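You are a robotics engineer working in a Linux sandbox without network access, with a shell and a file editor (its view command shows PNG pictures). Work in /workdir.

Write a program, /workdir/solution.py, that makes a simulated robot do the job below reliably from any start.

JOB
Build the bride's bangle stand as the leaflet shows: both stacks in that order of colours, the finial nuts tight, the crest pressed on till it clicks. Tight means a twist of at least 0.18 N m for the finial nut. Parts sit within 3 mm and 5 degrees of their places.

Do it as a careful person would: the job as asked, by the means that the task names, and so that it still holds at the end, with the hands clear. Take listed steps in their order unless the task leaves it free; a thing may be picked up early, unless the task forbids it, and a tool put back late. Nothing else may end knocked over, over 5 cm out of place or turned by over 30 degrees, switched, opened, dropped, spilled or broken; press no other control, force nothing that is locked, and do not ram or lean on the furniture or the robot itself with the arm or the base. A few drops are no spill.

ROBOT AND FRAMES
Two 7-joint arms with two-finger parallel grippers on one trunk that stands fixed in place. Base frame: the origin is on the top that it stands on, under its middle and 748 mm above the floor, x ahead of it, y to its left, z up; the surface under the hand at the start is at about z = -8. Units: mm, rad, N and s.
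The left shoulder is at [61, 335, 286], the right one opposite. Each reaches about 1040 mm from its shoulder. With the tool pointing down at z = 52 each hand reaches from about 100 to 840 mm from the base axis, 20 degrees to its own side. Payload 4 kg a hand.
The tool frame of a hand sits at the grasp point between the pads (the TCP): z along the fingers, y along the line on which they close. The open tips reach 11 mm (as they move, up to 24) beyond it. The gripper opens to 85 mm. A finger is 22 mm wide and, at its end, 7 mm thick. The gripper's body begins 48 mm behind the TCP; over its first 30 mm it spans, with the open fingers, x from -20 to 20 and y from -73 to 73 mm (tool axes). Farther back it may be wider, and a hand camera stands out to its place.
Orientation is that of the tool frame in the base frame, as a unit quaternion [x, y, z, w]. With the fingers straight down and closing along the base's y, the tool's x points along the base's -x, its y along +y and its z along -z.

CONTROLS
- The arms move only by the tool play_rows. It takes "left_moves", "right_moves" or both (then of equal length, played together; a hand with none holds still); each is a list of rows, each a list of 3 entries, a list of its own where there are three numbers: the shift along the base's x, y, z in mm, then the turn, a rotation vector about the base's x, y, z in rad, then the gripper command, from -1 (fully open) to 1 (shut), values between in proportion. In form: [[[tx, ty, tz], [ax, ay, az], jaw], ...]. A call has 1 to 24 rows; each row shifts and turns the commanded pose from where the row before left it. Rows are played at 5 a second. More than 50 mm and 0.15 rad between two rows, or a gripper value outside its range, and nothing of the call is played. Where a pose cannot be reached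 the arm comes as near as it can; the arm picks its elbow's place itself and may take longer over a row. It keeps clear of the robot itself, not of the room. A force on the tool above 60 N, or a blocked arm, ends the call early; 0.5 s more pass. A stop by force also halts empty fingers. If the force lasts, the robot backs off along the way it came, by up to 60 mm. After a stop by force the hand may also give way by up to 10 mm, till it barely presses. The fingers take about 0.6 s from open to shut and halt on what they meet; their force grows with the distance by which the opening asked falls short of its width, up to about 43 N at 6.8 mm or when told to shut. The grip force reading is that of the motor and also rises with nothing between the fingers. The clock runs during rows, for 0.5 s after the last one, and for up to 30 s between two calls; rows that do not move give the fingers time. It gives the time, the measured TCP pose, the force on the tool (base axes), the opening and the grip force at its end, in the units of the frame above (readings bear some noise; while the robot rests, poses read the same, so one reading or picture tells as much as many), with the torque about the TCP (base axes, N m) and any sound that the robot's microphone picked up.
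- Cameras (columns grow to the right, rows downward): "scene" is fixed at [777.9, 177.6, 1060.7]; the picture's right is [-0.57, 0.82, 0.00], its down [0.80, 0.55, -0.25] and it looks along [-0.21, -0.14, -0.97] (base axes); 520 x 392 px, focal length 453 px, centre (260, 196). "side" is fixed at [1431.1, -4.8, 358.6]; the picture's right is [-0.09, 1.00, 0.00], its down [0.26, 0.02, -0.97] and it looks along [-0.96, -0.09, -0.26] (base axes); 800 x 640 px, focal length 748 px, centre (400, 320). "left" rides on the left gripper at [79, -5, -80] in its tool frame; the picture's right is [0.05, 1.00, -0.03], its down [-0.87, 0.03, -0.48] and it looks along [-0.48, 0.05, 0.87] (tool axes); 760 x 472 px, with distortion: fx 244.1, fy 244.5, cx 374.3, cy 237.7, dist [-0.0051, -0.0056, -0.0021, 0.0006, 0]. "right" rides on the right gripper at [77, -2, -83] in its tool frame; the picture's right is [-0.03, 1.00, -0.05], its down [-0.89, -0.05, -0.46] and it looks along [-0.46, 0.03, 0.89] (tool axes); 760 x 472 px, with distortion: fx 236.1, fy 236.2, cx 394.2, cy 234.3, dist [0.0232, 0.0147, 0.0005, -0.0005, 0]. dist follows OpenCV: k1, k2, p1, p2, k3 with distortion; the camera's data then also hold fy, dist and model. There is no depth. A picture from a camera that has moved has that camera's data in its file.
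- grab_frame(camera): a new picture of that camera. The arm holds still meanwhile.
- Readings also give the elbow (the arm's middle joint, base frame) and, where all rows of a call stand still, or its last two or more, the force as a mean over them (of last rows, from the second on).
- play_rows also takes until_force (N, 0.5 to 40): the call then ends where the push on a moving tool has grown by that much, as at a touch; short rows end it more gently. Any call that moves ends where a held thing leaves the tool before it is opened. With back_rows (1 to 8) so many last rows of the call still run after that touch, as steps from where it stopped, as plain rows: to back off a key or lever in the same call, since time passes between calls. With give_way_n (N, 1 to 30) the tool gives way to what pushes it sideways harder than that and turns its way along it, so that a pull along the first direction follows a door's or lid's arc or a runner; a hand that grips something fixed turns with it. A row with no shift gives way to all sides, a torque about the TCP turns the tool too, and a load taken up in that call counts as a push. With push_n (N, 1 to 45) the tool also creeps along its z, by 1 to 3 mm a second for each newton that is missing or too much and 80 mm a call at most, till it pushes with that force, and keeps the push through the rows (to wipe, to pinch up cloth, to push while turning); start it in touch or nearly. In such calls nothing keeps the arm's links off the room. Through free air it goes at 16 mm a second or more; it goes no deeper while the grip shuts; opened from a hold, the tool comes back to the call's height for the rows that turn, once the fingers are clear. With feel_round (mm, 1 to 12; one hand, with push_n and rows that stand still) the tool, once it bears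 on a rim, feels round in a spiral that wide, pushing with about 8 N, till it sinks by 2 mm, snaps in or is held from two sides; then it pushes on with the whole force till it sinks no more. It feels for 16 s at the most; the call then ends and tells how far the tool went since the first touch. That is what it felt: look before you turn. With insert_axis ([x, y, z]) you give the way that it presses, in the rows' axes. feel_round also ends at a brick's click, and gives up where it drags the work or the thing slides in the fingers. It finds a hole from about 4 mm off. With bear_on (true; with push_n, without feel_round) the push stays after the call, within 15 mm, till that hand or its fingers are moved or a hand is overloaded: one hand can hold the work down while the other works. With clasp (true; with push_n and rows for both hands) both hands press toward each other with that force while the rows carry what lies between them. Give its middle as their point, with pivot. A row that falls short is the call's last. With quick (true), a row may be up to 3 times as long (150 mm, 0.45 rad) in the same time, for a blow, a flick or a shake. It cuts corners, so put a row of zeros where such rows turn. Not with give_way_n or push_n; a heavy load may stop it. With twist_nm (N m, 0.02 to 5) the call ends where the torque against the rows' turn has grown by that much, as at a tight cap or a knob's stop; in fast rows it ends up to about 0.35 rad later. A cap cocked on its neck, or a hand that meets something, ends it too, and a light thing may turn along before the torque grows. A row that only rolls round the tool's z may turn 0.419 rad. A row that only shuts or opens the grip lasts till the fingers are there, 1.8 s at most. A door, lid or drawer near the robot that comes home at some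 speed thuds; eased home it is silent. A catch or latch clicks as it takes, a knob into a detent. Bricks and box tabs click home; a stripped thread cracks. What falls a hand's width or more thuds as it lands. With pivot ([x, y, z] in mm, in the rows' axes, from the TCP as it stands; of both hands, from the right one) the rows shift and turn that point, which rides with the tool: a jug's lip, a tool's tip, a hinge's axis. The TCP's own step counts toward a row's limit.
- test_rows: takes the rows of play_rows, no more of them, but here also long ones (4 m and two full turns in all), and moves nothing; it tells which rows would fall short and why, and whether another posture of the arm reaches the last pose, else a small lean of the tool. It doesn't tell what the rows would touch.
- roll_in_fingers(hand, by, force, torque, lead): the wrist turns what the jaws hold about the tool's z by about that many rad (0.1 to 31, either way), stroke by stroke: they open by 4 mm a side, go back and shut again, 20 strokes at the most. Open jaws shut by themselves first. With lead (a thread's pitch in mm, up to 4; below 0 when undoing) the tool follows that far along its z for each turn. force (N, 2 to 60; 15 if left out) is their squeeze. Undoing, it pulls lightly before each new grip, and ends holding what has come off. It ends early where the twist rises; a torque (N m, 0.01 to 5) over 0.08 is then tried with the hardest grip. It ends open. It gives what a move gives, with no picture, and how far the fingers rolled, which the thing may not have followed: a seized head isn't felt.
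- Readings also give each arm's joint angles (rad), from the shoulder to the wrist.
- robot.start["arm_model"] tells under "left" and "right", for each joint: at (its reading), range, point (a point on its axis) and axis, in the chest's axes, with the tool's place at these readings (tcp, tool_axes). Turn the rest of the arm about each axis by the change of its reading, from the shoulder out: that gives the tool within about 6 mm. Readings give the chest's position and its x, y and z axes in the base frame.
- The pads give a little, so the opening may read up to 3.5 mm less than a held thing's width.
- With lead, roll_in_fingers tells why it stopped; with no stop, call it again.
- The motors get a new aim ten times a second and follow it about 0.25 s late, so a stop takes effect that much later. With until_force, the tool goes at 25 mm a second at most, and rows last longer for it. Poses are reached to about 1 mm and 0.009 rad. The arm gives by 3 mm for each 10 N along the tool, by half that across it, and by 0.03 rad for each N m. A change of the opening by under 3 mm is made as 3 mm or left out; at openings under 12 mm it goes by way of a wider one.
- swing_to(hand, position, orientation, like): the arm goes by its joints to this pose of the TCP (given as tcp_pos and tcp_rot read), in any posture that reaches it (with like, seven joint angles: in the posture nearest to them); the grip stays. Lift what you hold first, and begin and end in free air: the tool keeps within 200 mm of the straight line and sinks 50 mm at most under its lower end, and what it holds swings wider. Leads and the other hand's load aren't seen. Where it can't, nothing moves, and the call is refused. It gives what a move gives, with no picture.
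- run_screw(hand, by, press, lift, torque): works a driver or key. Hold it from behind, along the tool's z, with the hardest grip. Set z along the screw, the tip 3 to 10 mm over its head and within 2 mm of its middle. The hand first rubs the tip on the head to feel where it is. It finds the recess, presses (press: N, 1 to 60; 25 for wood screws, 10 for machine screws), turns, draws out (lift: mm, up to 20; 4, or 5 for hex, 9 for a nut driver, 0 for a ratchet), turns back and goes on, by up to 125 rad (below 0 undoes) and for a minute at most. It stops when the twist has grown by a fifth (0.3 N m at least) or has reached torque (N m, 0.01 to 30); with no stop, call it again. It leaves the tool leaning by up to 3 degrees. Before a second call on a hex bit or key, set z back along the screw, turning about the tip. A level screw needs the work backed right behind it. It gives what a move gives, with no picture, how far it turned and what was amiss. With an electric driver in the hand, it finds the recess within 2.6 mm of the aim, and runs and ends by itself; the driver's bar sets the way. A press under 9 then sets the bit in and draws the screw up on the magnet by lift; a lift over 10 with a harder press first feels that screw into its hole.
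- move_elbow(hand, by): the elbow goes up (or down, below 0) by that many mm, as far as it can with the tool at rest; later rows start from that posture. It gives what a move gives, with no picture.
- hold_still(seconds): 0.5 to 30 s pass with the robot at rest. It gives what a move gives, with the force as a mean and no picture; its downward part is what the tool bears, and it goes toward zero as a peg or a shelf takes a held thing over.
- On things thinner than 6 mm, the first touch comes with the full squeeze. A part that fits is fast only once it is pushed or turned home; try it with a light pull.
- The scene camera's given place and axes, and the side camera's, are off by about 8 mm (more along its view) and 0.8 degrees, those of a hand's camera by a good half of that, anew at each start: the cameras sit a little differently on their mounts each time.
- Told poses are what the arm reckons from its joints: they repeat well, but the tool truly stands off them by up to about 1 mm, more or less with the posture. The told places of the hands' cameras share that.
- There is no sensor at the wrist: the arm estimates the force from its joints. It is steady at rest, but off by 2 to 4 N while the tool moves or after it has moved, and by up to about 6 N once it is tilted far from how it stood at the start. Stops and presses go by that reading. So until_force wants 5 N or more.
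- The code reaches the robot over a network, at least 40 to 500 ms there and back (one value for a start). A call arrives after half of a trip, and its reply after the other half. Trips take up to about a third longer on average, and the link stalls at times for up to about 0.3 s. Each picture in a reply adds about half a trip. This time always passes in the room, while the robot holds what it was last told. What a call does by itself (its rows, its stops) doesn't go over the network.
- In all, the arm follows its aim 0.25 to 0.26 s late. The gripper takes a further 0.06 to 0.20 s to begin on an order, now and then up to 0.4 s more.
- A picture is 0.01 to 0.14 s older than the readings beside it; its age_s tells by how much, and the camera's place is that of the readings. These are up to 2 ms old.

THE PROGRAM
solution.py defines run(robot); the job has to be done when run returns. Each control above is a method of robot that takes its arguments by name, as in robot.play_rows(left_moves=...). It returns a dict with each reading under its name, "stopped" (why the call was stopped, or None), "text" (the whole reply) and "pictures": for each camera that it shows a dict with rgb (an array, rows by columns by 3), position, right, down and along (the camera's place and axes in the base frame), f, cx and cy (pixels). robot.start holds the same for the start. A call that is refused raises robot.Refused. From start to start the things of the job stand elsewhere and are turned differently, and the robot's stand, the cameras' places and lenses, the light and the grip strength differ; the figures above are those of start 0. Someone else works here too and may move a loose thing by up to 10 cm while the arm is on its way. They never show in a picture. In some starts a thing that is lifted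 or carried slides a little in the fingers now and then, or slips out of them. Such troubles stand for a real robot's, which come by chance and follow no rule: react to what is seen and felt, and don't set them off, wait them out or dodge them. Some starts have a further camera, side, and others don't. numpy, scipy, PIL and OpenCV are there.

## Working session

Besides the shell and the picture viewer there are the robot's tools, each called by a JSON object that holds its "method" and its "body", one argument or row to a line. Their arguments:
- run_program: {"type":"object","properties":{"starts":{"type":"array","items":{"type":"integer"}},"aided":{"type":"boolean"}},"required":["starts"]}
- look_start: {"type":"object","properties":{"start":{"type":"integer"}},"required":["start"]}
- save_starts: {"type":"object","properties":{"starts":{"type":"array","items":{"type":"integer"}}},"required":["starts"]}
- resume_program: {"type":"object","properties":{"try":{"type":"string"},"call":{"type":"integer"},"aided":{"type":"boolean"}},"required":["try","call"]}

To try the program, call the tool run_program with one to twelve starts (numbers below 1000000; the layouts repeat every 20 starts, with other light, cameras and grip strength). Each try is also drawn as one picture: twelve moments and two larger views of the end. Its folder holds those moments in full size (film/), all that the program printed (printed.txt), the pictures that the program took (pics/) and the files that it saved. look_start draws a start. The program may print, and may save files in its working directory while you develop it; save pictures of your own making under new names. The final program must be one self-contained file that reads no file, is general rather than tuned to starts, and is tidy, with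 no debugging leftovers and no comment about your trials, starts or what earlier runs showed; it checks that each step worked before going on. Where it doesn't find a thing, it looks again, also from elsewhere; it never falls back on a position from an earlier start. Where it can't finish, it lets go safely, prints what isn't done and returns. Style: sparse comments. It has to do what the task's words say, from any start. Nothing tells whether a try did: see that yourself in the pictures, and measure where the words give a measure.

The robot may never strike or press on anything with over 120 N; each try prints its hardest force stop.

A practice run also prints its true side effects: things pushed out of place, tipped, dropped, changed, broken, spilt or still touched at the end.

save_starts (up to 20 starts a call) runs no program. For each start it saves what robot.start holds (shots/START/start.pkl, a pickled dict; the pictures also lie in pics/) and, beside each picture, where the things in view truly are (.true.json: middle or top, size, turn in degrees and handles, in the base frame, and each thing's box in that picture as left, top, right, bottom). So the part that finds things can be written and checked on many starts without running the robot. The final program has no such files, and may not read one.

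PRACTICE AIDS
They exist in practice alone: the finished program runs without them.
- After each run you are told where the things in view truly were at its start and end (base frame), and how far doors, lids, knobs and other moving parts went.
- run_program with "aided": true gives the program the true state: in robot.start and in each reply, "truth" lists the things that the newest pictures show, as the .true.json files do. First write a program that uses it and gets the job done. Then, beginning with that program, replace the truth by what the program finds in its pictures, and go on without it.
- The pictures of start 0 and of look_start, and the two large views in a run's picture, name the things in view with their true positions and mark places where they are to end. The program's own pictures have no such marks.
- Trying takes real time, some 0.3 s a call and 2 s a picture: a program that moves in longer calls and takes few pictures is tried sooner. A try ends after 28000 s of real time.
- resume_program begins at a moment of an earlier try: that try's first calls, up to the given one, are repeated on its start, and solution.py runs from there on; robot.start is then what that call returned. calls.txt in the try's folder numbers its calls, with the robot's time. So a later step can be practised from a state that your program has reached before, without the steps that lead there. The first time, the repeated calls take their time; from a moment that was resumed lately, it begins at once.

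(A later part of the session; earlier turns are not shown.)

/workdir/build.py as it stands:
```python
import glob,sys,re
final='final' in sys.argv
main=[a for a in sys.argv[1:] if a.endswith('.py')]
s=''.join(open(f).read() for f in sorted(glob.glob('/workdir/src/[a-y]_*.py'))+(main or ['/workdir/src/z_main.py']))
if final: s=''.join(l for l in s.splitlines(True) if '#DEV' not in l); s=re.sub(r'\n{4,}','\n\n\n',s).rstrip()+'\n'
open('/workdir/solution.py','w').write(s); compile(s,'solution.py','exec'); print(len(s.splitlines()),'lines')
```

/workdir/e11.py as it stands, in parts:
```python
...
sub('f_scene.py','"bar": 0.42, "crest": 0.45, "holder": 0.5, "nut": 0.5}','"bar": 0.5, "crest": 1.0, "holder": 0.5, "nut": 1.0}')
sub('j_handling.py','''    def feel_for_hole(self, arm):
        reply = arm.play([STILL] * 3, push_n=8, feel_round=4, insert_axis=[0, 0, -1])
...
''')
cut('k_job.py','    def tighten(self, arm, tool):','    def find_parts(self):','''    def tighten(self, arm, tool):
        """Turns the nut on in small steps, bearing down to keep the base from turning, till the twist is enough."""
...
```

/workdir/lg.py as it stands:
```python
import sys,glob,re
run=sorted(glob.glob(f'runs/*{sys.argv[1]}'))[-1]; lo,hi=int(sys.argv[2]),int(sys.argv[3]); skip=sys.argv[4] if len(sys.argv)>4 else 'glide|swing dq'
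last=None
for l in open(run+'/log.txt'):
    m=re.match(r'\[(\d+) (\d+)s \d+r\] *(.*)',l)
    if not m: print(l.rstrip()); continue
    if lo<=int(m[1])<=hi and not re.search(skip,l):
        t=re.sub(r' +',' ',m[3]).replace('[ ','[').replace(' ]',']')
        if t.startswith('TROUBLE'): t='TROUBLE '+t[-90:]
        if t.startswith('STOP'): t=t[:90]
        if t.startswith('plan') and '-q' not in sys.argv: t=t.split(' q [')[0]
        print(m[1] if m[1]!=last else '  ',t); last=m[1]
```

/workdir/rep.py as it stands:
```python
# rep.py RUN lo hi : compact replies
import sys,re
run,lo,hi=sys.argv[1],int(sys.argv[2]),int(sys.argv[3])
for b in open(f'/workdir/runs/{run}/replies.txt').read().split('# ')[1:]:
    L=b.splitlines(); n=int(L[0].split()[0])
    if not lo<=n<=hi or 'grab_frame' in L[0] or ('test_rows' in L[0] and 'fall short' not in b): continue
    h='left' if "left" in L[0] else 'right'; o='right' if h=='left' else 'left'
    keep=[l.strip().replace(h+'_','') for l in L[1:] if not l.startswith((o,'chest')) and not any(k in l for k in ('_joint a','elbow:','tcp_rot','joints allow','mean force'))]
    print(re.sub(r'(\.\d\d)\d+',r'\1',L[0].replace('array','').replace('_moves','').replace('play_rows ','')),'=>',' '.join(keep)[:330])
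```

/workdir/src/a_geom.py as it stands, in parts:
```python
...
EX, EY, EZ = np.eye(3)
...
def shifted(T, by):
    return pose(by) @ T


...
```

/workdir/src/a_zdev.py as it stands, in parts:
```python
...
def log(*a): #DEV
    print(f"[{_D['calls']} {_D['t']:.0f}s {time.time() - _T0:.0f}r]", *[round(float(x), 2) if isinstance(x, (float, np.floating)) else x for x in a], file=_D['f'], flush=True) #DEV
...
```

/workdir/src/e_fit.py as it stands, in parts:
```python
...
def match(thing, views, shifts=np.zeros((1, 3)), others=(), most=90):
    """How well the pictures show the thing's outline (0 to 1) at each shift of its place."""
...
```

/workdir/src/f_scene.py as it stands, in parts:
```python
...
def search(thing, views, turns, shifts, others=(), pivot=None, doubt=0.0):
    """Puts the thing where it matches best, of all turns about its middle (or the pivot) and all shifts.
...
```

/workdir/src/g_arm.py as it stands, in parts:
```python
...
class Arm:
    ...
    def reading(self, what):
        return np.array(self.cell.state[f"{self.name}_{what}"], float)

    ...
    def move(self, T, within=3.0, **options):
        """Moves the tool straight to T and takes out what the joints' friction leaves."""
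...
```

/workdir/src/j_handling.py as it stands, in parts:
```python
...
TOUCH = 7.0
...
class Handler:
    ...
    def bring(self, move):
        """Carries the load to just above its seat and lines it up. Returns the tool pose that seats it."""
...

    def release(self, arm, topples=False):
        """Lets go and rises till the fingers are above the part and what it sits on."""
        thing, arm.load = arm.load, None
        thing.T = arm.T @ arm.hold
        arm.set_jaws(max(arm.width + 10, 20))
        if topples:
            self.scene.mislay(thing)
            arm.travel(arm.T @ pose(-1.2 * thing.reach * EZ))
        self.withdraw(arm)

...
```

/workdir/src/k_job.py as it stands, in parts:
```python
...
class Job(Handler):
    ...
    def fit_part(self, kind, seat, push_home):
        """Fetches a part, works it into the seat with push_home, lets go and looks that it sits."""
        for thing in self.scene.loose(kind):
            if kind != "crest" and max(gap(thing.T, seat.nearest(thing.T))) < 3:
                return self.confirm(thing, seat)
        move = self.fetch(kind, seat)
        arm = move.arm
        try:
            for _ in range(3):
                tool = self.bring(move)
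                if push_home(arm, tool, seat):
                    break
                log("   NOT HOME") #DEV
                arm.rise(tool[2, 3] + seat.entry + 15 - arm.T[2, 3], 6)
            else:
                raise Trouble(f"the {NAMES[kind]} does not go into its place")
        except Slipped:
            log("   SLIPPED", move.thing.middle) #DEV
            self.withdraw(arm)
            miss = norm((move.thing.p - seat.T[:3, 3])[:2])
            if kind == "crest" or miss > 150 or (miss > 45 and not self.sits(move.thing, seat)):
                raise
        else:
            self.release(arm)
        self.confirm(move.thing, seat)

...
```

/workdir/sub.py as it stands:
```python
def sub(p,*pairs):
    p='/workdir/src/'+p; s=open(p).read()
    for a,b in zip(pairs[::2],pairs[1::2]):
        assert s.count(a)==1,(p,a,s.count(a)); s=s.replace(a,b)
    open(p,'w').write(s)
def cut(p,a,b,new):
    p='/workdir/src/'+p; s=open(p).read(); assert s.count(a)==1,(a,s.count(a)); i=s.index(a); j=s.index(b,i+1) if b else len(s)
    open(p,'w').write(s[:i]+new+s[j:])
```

```bash
cd /workdir && python3 lg.py 016_start20 954 1050 | grep -v "seen" | cut -c1-170; python3 rep.py 016_start20 1028 1033 | cut -c1-260; python3 lg.py 015_start58 530 558 | grep -v "seen" | cut -c1-170;
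```

```text
954 sits 0.59 [-0.82 -0.81 1.41] 0.15
   == checkpoint 16
   == finial nut 2
   REARRANGE nut
   plan nut right cost 1.8 slack 15.0 take [646.96 -316.4 25.31] [0.98 -0.2 0.] 0.93 leave [650.99 -175.05 25.62] 0.0
970 lower [0.04 -0.4 -0.11] [-0.7 -0.1 0.8] 39.3
971 grip nut 24.7 24.1 27.6 [0.04 -0.3 0.19] [-0.7 -0.2 0.9]
975 hold nut 0.52 [-0.23 -0.15 -0.2] [0. 0.5 0.07] 0.51 [-0.55 -0.16 0.07] [0.01 0.31 0.1] 
977 DROP nut [653.4, -174.5, 45.7]
   STOP play_rows stopped in row 1 (right hand): the held thing left the tool; the commanded 
   TROUBLE lipped out of the fingers") <run_path>.Slipped: the finial nut slipped out of the fingers 
   sought nut [653.66 -177.61 2.02] found
   plan nut right cost 4.47 slack 15.0 take [653.47 -184.44 26.02] [-1. -0.02 0.] 48.99 leave [625.03 -6.42 17.55] 40.0
995 lower [0.23 -0.26 0.48] [-0.7 -2.1 0.7] 39.9
996 grip nut 24.7 24.1 31.5 [0.33 -0.46 0.48] [-1. -2.1 0.8]
1001 hold nut 0.55 [0.49 -0.51 0.49] [-0.01 -0.86 -0.01] 0.51 [0.66 0.27 0.22] [0. -0.12 0.01] 
1005 STOP play_rows stopped in row 10 (right hand): the force on the tool changed by as much as
   lower [-0.31 0.01 3.23] [-0.8 -1.4 1.7] 24.1
   plan nut left cost 1.58 slack 15.0 take [625.51 5.52 21.42] [0.77 -0.64 0.] 0.0 leave [506.13 -28.8 149.31] 0.0
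1016 lower [0.09 0.78 -0.12] [0.5 -2.3 -0.9] 39.6
1017 grip nut 24.7 24.8 31.4 [-0.11 0.58 -0.12] [1.6 -2.8 -0.8]
1022 hold nut 0.53 [-0.18 -0.04 -0.16] [-0.04 -1.25 -0.] 0.53 [-0.3 -0.04 -0.05] [-0.06 -1.13 -0.] 
1024 hold nut 0.5 [0.31 0.03 0.19] [-0.19 0.3 -0.] 0.51 [0.72 -0.02 -0.19] [-0.15 0.14 -0.] 
   base 0.44 [0.93 -2.82 0.11] 1.37
1028 DROP nut [508.2, -32.6, 160.7]
1031 STOP play_rows stopped in row 5 (left hand): the force on the tool changed by as much as w
   lower [0.51 0.07 14.37] [2.7 1.6 0.6] 24.8
1032 FEEL ['the left tool went since the first touch: [1.9, 1.2, -1.3]']
   NOT HOME
1037 hold nut 0.27 [0.62 -0.14 0.4] [0.05 -0.04 0.] 0.38 [0.8 0.12 7.55] [0.02 1.75 -0.] SLID
1039 hold nut 0.45 [-0.02 0.42 -0.08] [-0.03 0.62 0.] 0.48 [-0.42 0.27 0.07] [-0.04 0.71 -0.] 
   base 0.07 [-3.6 6.27 0.] 4.9
1041 hold nut 0.43 [-0.22 0.15 -0.22] [-0.06 0.19 0.01] 0.43 [0.28 0.15 -1.07] [-0.07 0.21 0.] 
1044 hold nut 0.44 [-0.2 -0.16 -0.12] [0. -0.14 0.] 0.5 [-2.26 -0.41 2.79] [-0.1 0.2 0.01] 
1047 hold nut 0.47 [0.23 -0.53 0.2] [-0.09 0.35 -0.] 0.46 [0.48 -0.52 0.06] [-0.07 -0.28 0.] 
   base 0.48 [-31.1 -43.31 0.23] 9.28
1028 {'left': (1, ([0, 0, 0]), 0.60)}  => t: 1629.8 tcp_pos: [508.2, -32.6, 160.7] wrist_force: [0.5, 0.5, 1.1] ft_torque: [0.02, 0.21, -0.11] width: 24.8 grip_force: 31.3
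1029 {'left': (1, ([-0.61, -0.27,  0.25]), 0.60)}  => t: 1630.9 tcp_pos: [508.2, -32.6, 160.7] wrist_force: [2.7, 0.9, 0.9] ft_torque: [0.02, 0.19, -0.12] width: 24.8 grip_force: 30.8
1030 {'left': (1, ([-0.61, -0.27,  0.25]), 0.60)}  => t: 1631.9 tcp_pos: [508.2, -32.8, 160.7] wrist_force: [3.4, 0.9, 0.4] ft_torque: [-0.16, 0.11, -0.02] width: 24.8 grip_force: 31.3
1031 {'left': (8, ([ -0.61,  -0.07, -14.37]), 0.60), 'until_force': 7.0}  => t: 1633.7 tcp_pos: [508.1, -32.8, 160.7] wrist_force: [2.7, 1.6, 0.6] ft_torque: [-0.11, 0.1, -0.01] width: 24.8 grip_force: 31.3 stopped in row 5 (left hand): the force on the tool c
1032 {'left': (3, ([0., 0., 0.]), 0.60), 'push_n': 8, 'feel_round': 4, 'insert_axis': [0, 0, -1]}  => t: 1651.1 tcp_pos: [510.1, -31.6, 159.5] wrist_force: [5.4, -1.3, 7.3] ft_torque: [0.07, 0.04, 0.1] width: 24.4 grip_force: 30.7 the left tool went since the 
1033 {'left': (3, ([ 0.  ,  0.  , 16.45]), 0.60)}  => t: 1652.5 tcp_pos: [505.5, -31.0, 164.9] wrist_force: [0.0, -0.2, -11.8] ft_torque: [0.01, 0.14, -0.08] width: 24.4 grip_force: 30.9
534 hold nut 0.28 [-0.82 0.21 -0.63] [0.03 0.62 0.] 0.48 [1.8 0.5 -3.73] [-0. -19.41 0.] SLID
536 hold nut 0.3 [0.47 -0.92 0.5] [-0.02 -0.81 -0.01] 0.4 [-0.68 -1.18 2.2] [-0. -6.95 0.] SLID
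   base 0.45 [-0.64 -0. -0.01] 0.13
538 STOP play_rows stopped in row 7 (right hand): the force on the tool changed by as much as 
   lower [-0.33 0.54 8.42] [-1.8 1.1 2.6] 25.1
539 STOP play_rows stopped in row 3 (right hand): it sank and bears again, or is held from two
   FEEL ['the right tool went since the first touch: [3.8, 0.1, -5.1]']
540 HEARD thud
543 sits 0.17 [-0.93 -1.31 -0.08] 1.19
546 sits 0.11 [-1.04 -1.36 -0.11] 1.32
549 sits 0.12 [0.09 -0.64 -0.5] 0.93
556 base 0.43 [-0.03 7.58 -0.06] 3.45
558 sits 0.22 [0.62 0.35 0.47] 0.54
```

```bash
cd /workdir && grep -c "NOT HOME" runs/01[3456]*/log.txt | grep -v ":0"; python3 rep.py 016_start20 1034 1037 | cut -c1-200; python3 - <<'E'
import re,glob,numpy as np
F=[]
for f in glob.glob('/workdir/runs/01[56]*/replies.txt'):
    prev={}
    for b in open(f).read().split('\n# ')[1:]:
        m=re.match(r"(\d+) play_rows \{'(left|right)_moves': \((\d+), array\(\[(.*?)\]\)",b)
        if not m: continue
        d=np.array(m[4].split(','),float); w=re.search(m[2]+r'_wrist_force: \[(.*?)\]',b)
        if not w: continue
        fz=float(w[1].split(',')[2])
        if d[2]>15 and np.hypot(*d[:2])<0.1: F.append(fz)
print(len(F),np.percentile(F,[0,0.5,2,10,50,90,99,100]))
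E
```

```text
runs/013_start40/log.txt:1
runs/013_start45/log.txt:37
runs/015_start53/log.txt:1
runs/016_start20/log.txt:2
runs/016_start22/log.txt:21
runs/016_start23/log.txt:18
runs/016_start25/log.txt:1
runs/016_start27/log.txt:2
1034 {'left': (1, ([ 4.6 , -0.6 , 11.05]), 0.60)}  => t: 1653.7 tcp_pos: [510.3, -31.0, 180.4] wrist_force: [-1.2, 2.0, -12.2] ft_torque: [-0.14, -0.22, -0.04] width: 24.4 grip_force: 31.1
1035 {'left': (1, ([-2.71, -1.87,  2.55]), 0.60)}  => t: 1654.8 tcp_pos: [509.0, -33.1, 183.2] wrist_force: [0.1, 1.4, -11.0] ft_torque: [-0.22, 0.07, -0.25] width: 24.4 grip_force: 30.0
1036 {'left': (2, ([-49.68, -53.21,   4.91]), 0.60)}  => t: 1656.4 tcp_pos: [458.6, -86.9, 188.3] wrist_force: [-0.7, -1.3, 1.1] ft_torque: [0.25, 0.1, 0.11] width: 24.4 grip_force: 31.1
1319 [-11.8  -4.4  -3.3  -2.3  -0.7   0.9   2.3   2.7]
```

```bash
cd /workdir && python3 - <<'E'
from sub import *
sub('k_job.py','''                tool = self.bring(move)
                if push_home(arm, tool, seat):
                    break
''','''                tool, weight = self.bring(move), -arm.reading("wrist_force")[2]
                if push_home(arm, tool, seat) or self.holds_fast(arm, weight):
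                    break
''')
sub('j_handling.py','''    def release(self, arm''','''    def holds_fast(self, arm, weight):
        """Whether a light pull on the load takes more than its weight. If so the hand goes back."""
        here = arm.T
        arm.move(shifted(here, 5 * EZ), 1.0, step=3)
        fast = -arm.reading("wrist_force")[2] > weight + TOUCH
        log("   pull", arm.reading("wrist_force")[2], weight) #DEV
        if fast:
            arm.move(here, 0.5, step=2)
        return fast

    def release(self, arm''')
E
for r in 013_start40 015_start53 016_start25 016_start27; do grep -B5 -A4 "NOT HOME" runs/$r/log.txt | grep -v "glide\|swing\|STOP" | sed -E 's/ +/ /g' | cut -c1-150; echo; done
```

```text
[465 633s 611r] lower [ 0.47 -0.13 6.56] [ 0.6 0.8 -0.8] 26.4
[466 640s 653r] FEEL ['the right tool went since the first touch: [1.6, 1.0, -4.8]']
[467 641s 661r] lower [-0.2 0.2 9.96] [-0.4 -1.5 1.2] 26.4
[467 641s 661r] NOT HOME
[472 648s 672r] hold bar 0.41 [0.16 0.01 0.12] [-0. -1.33 0.31] 0.62 [-0.19 -0.98 -0.61] [-0.05 -8.15 -0.07] SLID

[497 710s 897r] lower [ 0.25 -0.56 13.36] [-0.1 -1. 1.2] 26.5
[498 714s 940r] FEEL ['the left tool went since the first touch: [-1.1, 1.5, -10.4]']
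[499 716s 952r] lower [0. 0. 7.46] [ 1. -0.1 1.2] 26.5
[499 716s 952r] NOT HOME
[503 720s 967r] hold bar 0.59 [-0.79 1.56 -0.33] [ 0. -1.15 -0.01] 0.62 [-0.6 1.57 -1.11] [ 0.01 -0.67 -0.03] 

[806 1125s 1452r] hold gold 0.47 [0. 0.31 0.09] [-0. -0.14 -0. ] 0.47 [0.01 0.29 0.12] [-0.01 -0.29 -0. ] 
[806 1125s 1453r] base 0.48 [0.44 0.32 0.04] 0.22
[811 1131s 1461r] early 0.0
[812 1133s 1469r] lower [ 0.48 0. 12.05] [ 0. -1. 0.4] 58.0
[812 1133s 1469r] NOT HOME
[816 1138s 1477r] hold gold 0.34 [ 0.13 0.71 -0.06] [-0.02 -0.43 -0.01] 0.51 [ 1.53 0.17 -0.15] [-0.07 -8.78 -0.02] SLID

[642 896s 1151r] lower [ 0.34 -0.36 13.9 ] [-0.6 1.9 1.3] 27.2
[643 899s 1182r] FEEL ['the left tool went since the first touch: [-0.5, 0.2, -10.4]']
[644 900s 1194r] lower [0. 0. 7.8] [-0.2 0.4 1.2] 26.7
[644 900s 1194r] NOT HOME
[648 906s 1208r] DROP bar [557.3, -33.7, 167.4]
[648 906s 1208r] SLIPPED [557.44 -32.94 146.96]
[649 907s 1209r] TROUBLE reply = self.play(steps) File "solution.py", line 1619, in play reply = self.cell.call("play_rows", **self.rows(steps[first:f
--
[740 1035s 1380r] hold bar 0.63 [0.19 0.26 0.27] [0.01 0.45 0.13] 0.63 [0.13 0.25 0.43] [0.01 0.39 0.13] 
[740 1035s 1380r] base 0.46 [ 0.01 -0.19 -0.03] 0.0
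[742 1040s 1393r] lower [0.64 0.12 2.37] [-0.5 0.7 2.7] 27.2
[743 1041s 1403r] lower [0. 0.2 5.87] [-0.4 0.3 0.6] 27.2
[743 1041s 1403r] NOT HOME
[747 1045s 1416r] hold bar 0.61 [-0.06 -0.12 -0.36] [ 0.02 -0.81 -0.15] 0.63 [ 0.31 -0.08 -1.17] [ 0.01 -0.42 -0.1 ] 
```

```bash
cd /workdir && python3 build.py && timeout 300 python3 dry.py start51 && python3 build.py exp/stress.py
```

```text
2851 lines
015_start51 [8, 8] {'swing': 7, 'noway': 0} 701 63 []
2879 lines
```

{"method": "run_program", "body": {
  "starts": [21,23,24,26,30,31,34,35,36,37],
  "aided": true
}}

```text
start 21: the program ran to its end; ended at 1527 s after 1162 calls; force stops 0; side effects: none; picture: runs/018_start21/film.png
truly, at the start (base frame, mm): bangle stand base middle [446.0, 15.0, 61.0], turned 41.0 degrees; velvet roll middle [470.0, -353.0, 49.0], turned -105.0 degrees; bridal kada middle [558.0, -258.0, 9.0], turned -151.0 degrees; bridal bangle middle [667.0, -299.0, 7.0], turned 1.0 degrees; bridal bangle middle [646.0, -123.0, 7.0], turned 170.0 degrees; bridal bangle middle [495.0, 394.0, 7.0], turned 27.0 degrees; bridal bangle middle [551.0, -344.0, 7.0], turned 155.0 degrees; bridal kada middle [632.0, -208.0, 9.0], turned 10.0 degrees; velvet roll middle [214.0, 316.0, 41.0], turned -121.0 degrees; bridal kada middle [618.0, 453.0, 7.0], turned -103.0 degrees; bridal bangle middle [583.0, 327.0, 8.0], turned 71.0 degrees; bridal bangle middle [532.0, -165.0, 7.0], turned -28.0 degrees; bridal bangle middle [456.0, 314.0, 7.0], turned -21.0 degrees; bridal bangle middle [576.0, 244.0, 8.0], turned 52.0 degrees; bridal kada middle [476.0, 223.0, 9.0], turned -137.0 degrees; cross bar middle [384.0, 344.0, 14.0], turned -80.0 degrees
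truly, at the end (base frame, mm): bangle stand base middle [446.0, 14.0, 61.0], turned 41.0 degrees; velvet roll middle [406.0, -21.0, 60.0], turned -63.0 degrees; bridal kada middle [405.0, -22.0, 94.0], turned -111.0 degrees; bridal bangle middle [486.0, 49.0, 36.0], turned 40.0 degrees; bridal bangle middle [484.0, 49.0, 50.0], turned -166.0 degrees; bridal bangle middle [488.0, 49.0, 64.0], turned -4.0 degrees; bridal bangle middle [407.0, -22.0, 36.0], turned -136.0 degrees; bridal kada middle [484.0, 49.0, 20.0], turned 67.0 degrees; velvet roll middle [486.0, 49.0, 60.0], turned 40.0 degrees; bridal kada middle [487.0, 47.0, 94.0], turned -135.0 degrees; bridal bangle middle [486.0, 48.0, 78.0], turned -102.0 degrees; bridal bangle middle [404.0, -21.0, 50.0], turned -3.0 degrees; bridal bangle middle [405.0, -22.0, 64.0], turned -72.0 degrees; bridal bangle middle [405.0, -23.0, 78.0], turned 16.0 degrees; bridal kada middle [405.0, -19.0, 20.0], turned -164.0 degrees; cross bar middle [445.0, 13.0, 114.0], turned -139.0 degrees
built

start 23: the program ran to its end; ended at 1153 s after 723 calls; force stops 0; side effects: none; picture: runs/018_start23/film.png
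truly, at the start (base frame, mm): bangle stand base middle [412.0, 128.0, 58.0], turned -56.0 degrees; velvet roll middle [438.0, -251.0, 46.0], turned 75.0 degrees; bridal kada middle [531.0, -110.0, 7.0], turned 22.0 degrees; bridal bangle middle [624.0, -219.0, 6.0], turned 49.0 degrees; bridal bangle middle [639.0, -121.0, 5.0], turned -34.0 degrees; bridal bangle middle [475.0, 532.0, 6.0], turned -143.0 degrees; bridal bangle middle [539.0, -263.0, 3.0], turned -152.0 degrees; bridal kada middle [612.0, 12.0, 7.0], turned -77.0 degrees; velvet roll middle [410.0, 290.0, 47.0], turned 37.0 degrees; bridal kada middle [562.0, 561.0, 8.0], turned -179.0 degrees; bridal bangle middle [504.0, 359.0, 6.0], turned -64.0 degrees; bridal bangle middle [508.0, -30.0, 5.0], turned -7.0 degrees; bridal bangle middle [589.0, 471.0, 6.0], turned -175.0 degrees; bridal bangle middle [631.0, 349.0, 6.0], turned -127.0 degrees; bridal kada middle [507.0, 443.0, 8.0], turned -111.0 degrees; cross bar middle [402.0, 466.0, 12.0], turned 114.0 degrees
truly, at the end (base frame, mm): bangle stand base middle [412.0, 128.0, 58.0], turned -56.0 degrees; velvet roll middle [440.0, 84.0, 58.0], turned 74.0 degrees; bridal kada middle [531.0, -110.0, 7.0], turned 22.0 degrees; bridal bangle middle [624.0, -219.0, 6.0], turned 49.0 degrees; bridal bangle middle [639.0, -121.0, 5.0], turned -34.0 degrees; bridal bangle middle [474.0, 533.0, 6.0], turned -143.0 degrees; bridal bangle middle [539.0, -263.0, 3.0], turned -152.0 degrees; bridal kada middle [612.0, 12.0, 7.0], turned -77.0 degrees; velvet roll middle [383.0, 170.0, 58.0], turned 139.0 degrees; bridal kada middle [562.0, 562.0, 8.0], turned -179.0 degrees; bridal bangle middle [446.0, 88.0, 99.0], turned 60.0 degrees; bridal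 bangle middle [508.0, -31.0, 5.0], turned -7.0 degrees; bridal bangle middle [589.0, 472.0, 6.0], turned -175.0 degrees; bridal bangle middle [659.0, 353.0, 6.0], turned -132.0 degrees; bridal kada middle [560.0, 270.0, 0.0], turned -61.0 degrees; cross bar middle [401.0, 467.0, 12.0], turned 115.0 degrees
711 Stopped because the gold bangle does not go into its place: bangle 1 of stack 1

start 24: the program ran to its end; ended at 1528 s after 1130 calls; force stops 0; side effects: none; picture: runs/018_start24/film.png
truly, at the start (base frame, mm): bangle stand base middle [445.0, 27.0, 58.0], turned -4.0 degrees; velvet roll middle [357.0, -348.0, 46.0], turned 52.0 degrees; bridal kada middle [459.0, -339.0, 8.0], turned 141.0 degrees; bridal bangle middle [619.0, 221.0, 7.0], turned 108.0 degrees; bridal bangle middle [447.0, -232.0, 6.0], turned -84.0 degrees; bridal bangle middle [579.0, -373.0, 6.0], turned 98.0 degrees; bridal bangle middle [513.0, 328.0, 7.0], turned -89.0 degrees; bridal kada middle [521.0, -303.0, 8.0], turned 146.0 degrees; velvet roll middle [376.0, 93.0, 31.0], turned 168.0 degrees; bridal kada middle [685.0, 355.0, 5.0], turned -60.0 degrees; bridal bangle middle [466.0, 164.0, 7.0], turned -172.0 degrees; bridal bangle middle [527.0, -203.0, 6.0], turned -141.0 degrees; bridal bangle middle [456.0, 257.0, 7.0], turned -176.0 degrees; bridal bangle middle [601.0, 123.0, 7.0], turned -73.0 degrees; bridal kada middle [476.0, -414.0, 8.0], turned -65.0 degrees; cross bar middle [390.0, 315.0, 13.0], turned -91.0 degrees
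truly, at the end (base frame, mm): bangle stand base middle [445.0, 27.0, 58.0], turned -5.0 degrees; velvet roll middle [496.0, 24.0, 58.0], turned -16.0 degrees; bridal kada middle [498.0, 23.0, 19.0], turned 111.0 degrees; bridal bangle middle [395.0, 32.0, 75.0], turned 76.0 degrees; bridal bangle middle [495.0, 24.0, 48.0], turned -89.0 degrees; bridal bangle middle [496.0, 23.0, 61.0], turned 141.0 degrees; bridal bangle middle [495.0, 23.0, 75.0], turned -116.0 degrees; bridal kada middle [395.0, 31.0, 19.0], turned 167.0 degrees; velvet roll middle [394.0, 32.0, 58.0], turned 18.0 degrees; bridal kada middle [394.0, 32.0, 90.0], turned -115.0 degrees; bridal bangle middle [396.0, 32.0, 35.0], turned -177.0 degrees; bridal bangle middle [393.0, 31.0, 48.0], turned -112.0 degrees; bridal bangle middle [394.0, 31.0, 61.0], turned 150.0 degrees; bridal bangle middle [497.0, 23.0, 35.0], turned -90.0 degrees; bridal kada middle [495.0, 23.0, 90.0], turned -7.0 degrees; cross bar middle [445.0, 28.0, 109.0], turned 175.0 degrees
built

start 26: the program ran to its end; ended at 1613 s after 1179 calls; force stops 0; side effects: none; picture: runs/018_start26/film.png
truly, at the start (base frame, mm): bangle stand base middle [493.0, -43.0, 58.0], turned 85.0 degrees; velvet roll middle [804.0, -364.0, 15.0], turned 48.0 degrees; bridal kada middle [668.0, -132.0, 8.0], turned -152.0 degrees; bridal bangle middle [810.0, -148.0, 7.0], turned 54.0 degrees; bridal bangle middle [679.0, -57.0, 6.0], turned 19.0 degrees; bridal bangle middle [595.0, -101.0, 6.0], turned 56.0 degrees; bridal bangle middle [758.0, -217.0, 7.0], turned 147.0 degrees; bridal kada middle [749.0, -106.0, 8.0], turned 157.0 degrees; velvet roll middle [214.0, -42.0, 15.0], turned -40.0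 degrees; bridal kada middle [407.0, 209.0, 9.0], turned 142.0 degrees; bridal bangle middle [259.0, 158.0, 8.0], turned 64.0 degrees; bridal bangle middle [280.0, 262.0, 7.0], turned 133.0 degrees; bridal bangle middle [352.0, 83.0, 7.0], turned 102.0 degrees; bridal bangle middle [461.0, 160.0, 7.0], turned 55.0 degrees; bridal kada middle [219.0, 220.0, 9.0], turned -34.0 degrees; cross bar middle [209.0, 127.0, 14.0], turned -46.0 degrees
truly, at the end (base frame, mm): bangle stand base middle [494.0, -42.0, 58.0], turned 85.0 degrees; velvet roll middle [499.0, 8.0, 58.0], turned 67.0 degrees; bridal kada middle [488.0, -92.0, 19.0], turned -131.0 degrees; bridal bangle middle [488.0, -92.0, 75.0], turned -39.0 degrees; bridal bangle middle [489.0, -93.0, 48.0], turned -17.0 degrees; bridal bangle middle [488.0, -92.0, 61.0], turned 68.0 degrees; bridal bangle middle [489.0, -92.0, 35.0], turned -137.0 degrees; bridal kada middle [500.0, 8.0, 19.0], turned -117.0 degrees; velvet roll middle [489.0, -92.0, 58.0], turned -125.0 degrees; bridal kada middle [488.0, -91.0, 90.0], turned 154.0 degrees; bridal bangle middle [498.0, 7.0, 75.0], turned 3.0 degrees; bridal bangle middle [499.0, 9.0, 48.0], turned -153.0 degrees; bridal bangle middle [499.0, 8.0, 61.0], turned 125.0 degrees; bridal bangle middle [499.0, 10.0, 35.0], turned 43.0 degrees; bridal kada middle [499.0, 9.0, 90.0], turned 66.0 degrees; cross bar middle [494.0, -41.0, 109.0], turned 84.0 degrees
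built

start 30: the program ran to its end; ended at 2403 s after 1486 calls; force stops 0; side effects: bs roll1 was dropped, not set down; picture: runs/018_start30/film.png
truly, at the start (base frame, mm): bangle stand base middle [478.0, 26.0, 62.0], turned 61.0 degrees; velvet roll middle [458.0, -336.0, 51.0], turned -114.0 degrees; bridal kada middle [541.0, -225.0, 13.0], turned -8.0 degrees; bridal bangle middle [656.0, -285.0, 11.0], turned 140.0 degrees; bridal bangle middle [630.0, -127.0, 11.0], turned -66.0 degrees; bridal bangle middle [527.0, 403.0, 11.0], turned 22.0 degrees; bridal bangle middle [548.0, -326.0, 11.0], turned 125.0 degrees; bridal kada middle [635.0, -207.0, 13.0], turned 157.0 degrees; velvet roll middle [435.0, 254.0, 51.0], turned -15.0 degrees; bridal kada middle [542.0, -142.0, 13.0], turned -45.0 degrees; bridal bangle middle [543.0, 233.0, 12.0], turned 162.0 degrees; bridal bangle middle [645.0, 420.0, 11.0], turned -111.0 degrees; bridal bangle middle [616.0, 332.0, 11.0], turned -93.0 degrees; bridal bangle middle [650.0, 199.0, 12.0], turned 100.0 degrees; bridal kada middle [509.0, 324.0, 13.0], turned -55.0 degrees; cross bar middle [415.0, 365.0, 18.0], turned 89.0 degrees
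truly, at the end (base frame, mm): bangle stand base middle [461.0, 90.0, 62.0], turned 45.0 degrees; velvet roll middle [426.0, 54.0, 62.0], turned -69.0 degrees; bridal kada middle [426.0, 54.0, 94.0], turned 31.0 degrees; bridal bangle middle [425.0, 54.0, 79.0], turned -178.0 degrees; bridal bangle middle [494.0, 127.0, 52.0], turned -37.0 degrees; bridal bangle middle [497.0, 124.0, 65.0], turned -22.0 degrees; bridal bangle middle [496.0, 125.0, 79.0], turned -174.0 degrees; bridal kada middle [496.0, 125.0, 94.0], turned -148.0 degrees; velvet roll middle [496.0, 126.0, 62.0], turned 116.0 degrees; bridal kada middle [494.0, 126.0, 24.0], turned 36.0 degrees; bridal bangle middle [424.0, 54.0, 39.0], turned 116.0 degrees; bridal bangle middle [426.0, 54.0, 52.0], turned -156.0 degrees; bridal bangle middle [425.0, 53.0, 65.0], turned -123.0 degrees; bridal bangle middle [496.0, 124.0, 39.0], turned 22.0 degrees; bridal kada middle [427.0, 53.0, 24.0], turned -73.0 degrees; cross bar middle [461.0, 90.0, 113.0], turned 45.0 degrees
1483 Stopped because the finial nut is not where it was: finial nut 2

start 31: the program ran to its end; ended at 2462 s after 1308 calls; force stops 0; side effects: none; picture: runs/018_start31/film.png
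truly, at the start (base frame, mm): bangle stand base middle [456.0, 72.0, 63.0], turned -148.0 degrees; velvet roll middle [492.0, -385.0, 51.0], turned -85.0 degrees; bridal kada middle [562.0, -238.0, 10.0], turned 60.0 degrees; bridal bangle middle [677.0, -309.0, 9.0], turned -83.0 degrees; bridal bangle middle [641.0, -122.0, 8.0], turned -172.0 degrees; bridal bangle middle [518.0, -157.0, 8.0], turned 130.0 degrees; bridal bangle middle [592.0, 433.0, 10.0], turned 75.0 degrees; bridal kada middle [648.0, -229.0, 10.0], turned 57.0 degrees; velvet roll middle [358.0, 177.0, 51.0], turned 48.0 degrees; bridal kada middle [584.0, -309.0, 10.0], turned -170.0 degrees; bridal bangle middle [484.0, 229.0, 10.0], turned 109.0 degrees; bridal bangle middle [446.0, 426.0, 9.0], turned -80.0 degrees; bridal bangle middle [556.0, 346.0, 9.0], turned -76.0 degrees; bridal bangle middle [590.0, 281.0, 10.0], turned -87.0 degrees; bridal kada middle [475.0, 314.0, 11.0], turned -71.0 degrees; cross bar middle [345.0, 330.0, 16.0], turned -90.0 degrees
truly, at the end (base frame, mm): bangle stand base middle [456.0, 71.0, 63.0], turned -148.0 degrees; velvet roll middle [410.0, 44.0, 62.0], turned -23.0 degrees; bridal kada middle [410.0, 44.0, 22.0], turned 71.0 degrees; bridal bangle middle [501.0, 99.0, 80.0], turned -41.0 degrees; bridal bangle middle [501.0, 99.0, 52.0], turned -168.0 degrees; bridal bangle middle [411.0, 44.0, 66.0], turned 178.0 degrees; bridal bangle middle [410.0, 43.0, 80.0], turned 17.0 degrees; bridal kada middle [499.0, 100.0, 22.0], turned 94.0 degrees; velvet roll middle [501.0, 99.0, 62.0], turned -111.0 degrees; bridal kada middle [500.0, 99.0, 97.0], turned -124.0 degrees; bridal bangle middle [410.0, 44.0, 38.0], turned 45.0 degrees; bridal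 bangle middle [410.0, 43.0, 52.0], turned -110.0 degrees; bridal bangle middle [502.0, 100.0, 66.0], turned -103.0 degrees; bridal bangle middle [503.0, 99.0, 38.0], turned -87.0 degrees; bridal kada middle [411.0, 44.0, 97.0], turned -117.0 degrees; cross bar middle [455.0, 71.0, 116.0], turned -148.0 degrees
1300 Stopped because there is no place to put the crest down: crest

start 34: the program ran to its end; ended at 386 s after 281 calls; force stops 0; side effects: none; picture: runs/018_start34/film.png
truly, at the start (base frame, mm): bangle stand base middle [440.0, -51.0, 57.0], turned -116.0 degrees; velvet roll middle [702.0, -269.0, 45.0], turned -102.0 degrees; bridal kada middle [676.0, -131.0, 7.0], turned -112.0 degrees; bridal bangle middle [808.0, -87.0, 5.0], turned 180.0 degrees; bridal bangle middle [394.0, 215.0, 6.0], turned -116.0 degrees; bridal bangle middle [679.0, 7.0, 5.0], turned -90.0 degrees; bridal bangle middle [804.0, -197.0, 5.0], turned 43.0 degrees; bridal kada middle [316.0, 258.0, 8.0], turned -158.0 degrees; velvet roll middle [248.0, 62.0, 46.0], turned 159.0 degrees; bridal kada middle [236.0, 368.0, 6.0], turned 26.0 degrees; bridal bangle middle [353.0, 91.0, 3.0], turned 119.0 degrees; bridal bangle middle [225.0, 209.0, 6.0], turned 15.0 degrees; bridal bangle middle [741.0, -54.0, 5.0], turned 144.0 degrees; bridal bangle middle [579.0, -86.0, 5.0], turned 85.0 degrees; bridal kada middle [156.0, 199.0, 8.0], turned -90.0 degrees; cross bar middle [152.0, 132.0, 13.0], turned -36.0 degrees
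truly, at the end (base frame, mm): bangle stand base middle [440.0, -52.0, 57.0], turned -116.0 degrees; velvet roll middle [262.0, -62.0, 15.0], turned -124.0 degrees; bridal kada middle [676.0, -131.0, 7.0], turned -112.0 degrees; bridal bangle middle [808.0, -87.0, 5.0], turned 180.0 degrees; bridal bangle middle [394.0, 215.0, 6.0], turned -116.0 degrees; bridal bangle middle [679.0, 7.0, 5.0], turned -90.0 degrees; bridal bangle middle [804.0, -197.0, 5.0], turned 43.0 degrees; bridal kada middle [316.0, 258.0, 8.0], turned -158.0 degrees; velvet roll middle [418.0, -96.0, 56.0], turned 163.0 degrees; bridal kada middle [236.0, 368.0, 6.0], turned 26.0 degrees; bridal bangle middle [431.0, 163.0, -2.0], turned 12.0 degrees; bridal bangle middle [225.0, 209.0, 6.0], turned 15.0 degrees; bridal bangle middle [741.0, -54.0, 5.0], turned 144.0 degrees; bridal bangle middle [579.0, -86.0, 5.0], turned 85.0 degrees; bridal kada middle [156.0, 199.0, 8.0], turned -90.0 degrees; cross bar middle [152.0, 132.0, 13.0], turned -36.0 degrees
279 Stopped because no clear way for the left arm: velvet roll 2

start 35: the program ran to its end; ended at 1564 s after 1062 calls; force stops 0; side effects: none; picture: runs/018_start35/film.png
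truly, at the start (base frame, mm): bangle stand base middle [377.0, -9.0, 60.0], turned -166.0 degrees; velvet roll middle [609.0, -311.0, 48.0], turned -149.0 degrees; bridal kada middle [664.0, -190.0, 9.0], turned 73.0 degrees; bridal bangle middle [734.0, -197.0, 8.0], turned -137.0 degrees; bridal bangle middle [610.0, -24.0, 0.0], turned 148.0 degrees; bridal bangle middle [598.0, -154.0, 7.0], turned -126.0 degrees; bridal bangle middle [703.0, -320.0, 8.0], turned -145.0 degrees; bridal kada middle [761.0, -273.0, 9.0], turned -44.0 degrees; velvet roll middle [112.0, 142.0, 40.0], turned 33.0 degrees; bridal kada middle [323.0, 427.0, 7.0], turned 14.0 degrees; bridal bangle middle [321.0, 187.0, 8.0], turned 56.0 degrees; bridal bangle middle [240.0, 306.0, 7.0], turned -173.0 degrees; bridal bangle middle [372.0, 281.0, 7.0], turned 152.0 degrees; bridal bangle middle [442.0, 186.0, 5.0], turned -94.0 degrees; bridal kada middle [283.0, 250.0, 9.0], turned 22.0 degrees; cross bar middle [176.0, 207.0, 13.0], turned -51.0 degrees
truly, at the end (base frame, mm): bangle stand base middle [377.0, -9.0, 60.0], turned -166.0 degrees; velvet roll middle [328.0, -21.0, 59.0], turned 109.0 degrees; bridal kada middle [328.0, -23.0, 20.0], turned 7.0 degrees; bridal bangle middle [329.0, -22.0, 76.0], turned -33.0 degrees; bridal bangle middle [427.0, 4.0, 49.0], turned 150.0 degrees; bridal bangle middle [427.0, 2.0, 63.0], turned 126.0 degrees; bridal bangle middle [427.0, 3.0, 76.0], turned -117.0 degrees; bridal kada middle [327.0, -21.0, 92.0], turned 75.0 degrees; velvet roll middle [427.0, 2.0, 59.0], turned 180.0 degrees; bridal kada middle [427.0, 2.0, 92.0], turned -122.0 degrees; bridal bangle middle [329.0, -20.0, 36.0], turned 71.0 degrees; bridal bangle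 middle [330.0, -22.0, 49.0], turned -128.0 degrees; bridal bangle middle [328.0, -21.0, 63.0], turned 96.0 degrees; bridal bangle middle [427.0, 1.0, 36.0], turned -111.0 degrees; bridal kada middle [428.0, 1.0, 20.0], turned 103.0 degrees; cross bar middle [377.0, -8.0, 111.0], turned -166.0 degrees
built

start 36: the program ran to its end; ended at 1909 s after 1163 calls; force stops 0; side effects: none; picture: runs/018_start36/film.png
truly, at the start (base frame, mm): bangle stand base middle [487.0, -58.0, 66.0], turned -149.0 degrees; velvet roll middle [380.0, -424.0, 54.0], turned 123.0 degrees; bridal kada middle [507.0, -306.0, 16.0], turned 170.0 degrees; bridal bangle middle [583.0, -443.0, 14.0], turned -96.0 degrees; bridal bangle middle [590.0, -238.0, 14.0], turned 54.0 degrees; bridal bangle middle [583.0, 325.0, 14.0], turned -53.0 degrees; bridal bangle middle [494.0, -396.0, 14.0], turned -77.0 degrees; bridal kada middle [626.0, -300.0, 16.0], turned 59.0 degrees; velvet roll middle [349.0, 194.0, 47.0], turned -178.0 degrees; bridal kada middle [660.0, 324.0, 16.0], turned 134.0 degrees; bridal bangle middle [575.0, 133.0, 15.0], turned 59.0 degrees; bridal bangle middle [488.0, -222.0, 14.0], turned -108.0 degrees; bridal bangle middle [648.0, 229.0, 14.0], turned -146.0 degrees; bridal bangle middle [671.0, 149.0, 15.0], turned 134.0 degrees; bridal kada middle [537.0, 251.0, 16.0], turned 153.0 degrees; cross bar middle [450.0, 260.0, 20.0], turned 97.0 degrees
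truly, at the end (base frame, mm): bangle stand base middle [482.0, -54.0, 66.0], turned -149.0 degrees; velvet roll middle [526.0, -27.0, 65.0], turned 170.0 degrees; bridal kada middle [441.0, -79.0, 27.0], turned -170.0 degrees; bridal bangle middle [526.0, -26.0, 82.0], turned -22.0 degrees; bridal bangle middle [439.0, -80.0, 56.0], turned 83.0 degrees; bridal bangle middle [524.0, -27.0, 69.0], turned -110.0 degrees; bridal bangle middle [439.0, -79.0, 42.0], turned -31.0 degrees; bridal kada middle [526.0, -27.0, 27.0], turned 111.0 degrees; velvet roll middle [439.0, -79.0, 65.0], turned 138.0 degrees; bridal kada middle [526.0, -26.0, 98.0], turned 91.0 degrees; bridal bangle middle [526.0, -26.0, 42.0], turned 110.0 degrees; bridal bangle middle [526.0, -26.0, 56.0], turned -83.0 degrees; bridal bangle middle [439.0, -79.0, 69.0], turned -147.0 degrees; bridal bangle middle [440.0, -77.0, 82.0], turned 163.0 degrees; bridal kada middle [440.0, -78.0, 98.0], turned 121.0 degrees; cross bar middle [483.0, -53.0, 117.0], turned 31.0 degrees
built

start 37: the program ran to its end; ended at 1757 s after 1313 calls; force stops 0; side effects: bs bangle14 on the floor; picture: runs/018_start37/film.png
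truly, at the start (base frame, mm): bangle stand base middle [434.0, -170.0, 61.0], turned 73.0 degrees; velvet roll middle [263.0, -515.0, 48.0], turned 30.0 degrees; bridal kada middle [454.0, -467.0, 8.0], turned 15.0 degrees; bridal bangle middle [479.0, -364.0, 6.0], turned -120.0 degrees; bridal bangle middle [550.0, -319.0, -2.0], turned -75.0 degrees; bridal bangle middle [647.0, 216.0, 6.0], turned -47.0 degrees; bridal bangle middle [374.0, -538.0, 6.0], turned -125.0 degrees; bridal kada middle [533.0, -474.0, 8.0], turned -77.0 degrees; velvet roll middle [416.0, 45.0, 49.0], turned -143.0 degrees; bridal kada middle [517.0, 89.0, 8.0], turned -100.0 degrees; bridal bangle middle [480.0, 20.0, 7.0], turned -15.0 degrees; bridal bangle middle [481.0, -562.0, 6.0], turned 30.0 degrees; bridal bangle middle [604.0, 84.0, 6.0], turned -73.0 degrees; bridal bangle middle [585.0, 13.0, 7.0], turned -117.0 degrees; bridal kada middle [522.0, 202.0, 8.0], turned 30.0 degrees; cross bar middle [433.0, 224.0, 13.0], turned -119.0 degrees
truly, at the end (base frame, mm): 
1310 Stopped because no loose red bangle is in sight: bangle 5 of stack 2
```

```bash
cd /workdir && ls && wc -l src/*.py && ls runs | tail -30
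```

```text
bak
build.py
dev.py
drift.py
dry.py
e1.py
e10.py
e11.py
e2.py
e3.py
e4.py
e5.py
e6.py
e7.py
e8.py
e9.py
exp
fake.py
job0.py
last.py
lg.py
mont.py
ov.py
pics
rep.py
runs
shots
solution.py
src
start0
sub.py
t1.py
t10.py
t11.py
t12.py
t13.py
t14.py
t15.py
t16.py
t17.py
t18.py
t19.py
t2.py
t20.py
t21.py
t22.py
t23.py
t24.py
t25.py
t26.py
t27.py
t28.py
t29.py
t3.py
t30.out
t30.py
t31.py
t32.py
t33.pkl
t33.py
t34.py
t35.py
t36.py
t4.py
t5.py
t6.py
t7.py
t8.py
t9.py
tw.py
v
views.pkl
   115 src/a_geom.py
    26 src/a_zdev.py
    86 src/b_kin.py
   172 src/c_cam.py
   207 src/d_shape.py
    93 src/d_zparts.py
   149 src/e_fit.py
   702 src/f_scene.py
   332 src/g_arm.py
   183 src/h_cell.py
   222 src/i_grasp.py
   272 src/j_handling.py
   275 src/k_job.py
    17 src/z_main.py
  2851 total
015_start53
015_start54
015_start55
015_start56
015_start57
015_start58
015_start59
016_start20
016_start22
016_start23
016_start24
016_start25
016_start26
016_start27
016_start28
016_start29
016_start32
017_start20
017_start24
017_start29
018_start21
018_start23
018_start24
018_start26
018_start30
018_start31
018_start34
018_start35
018_start36
018_start37
```

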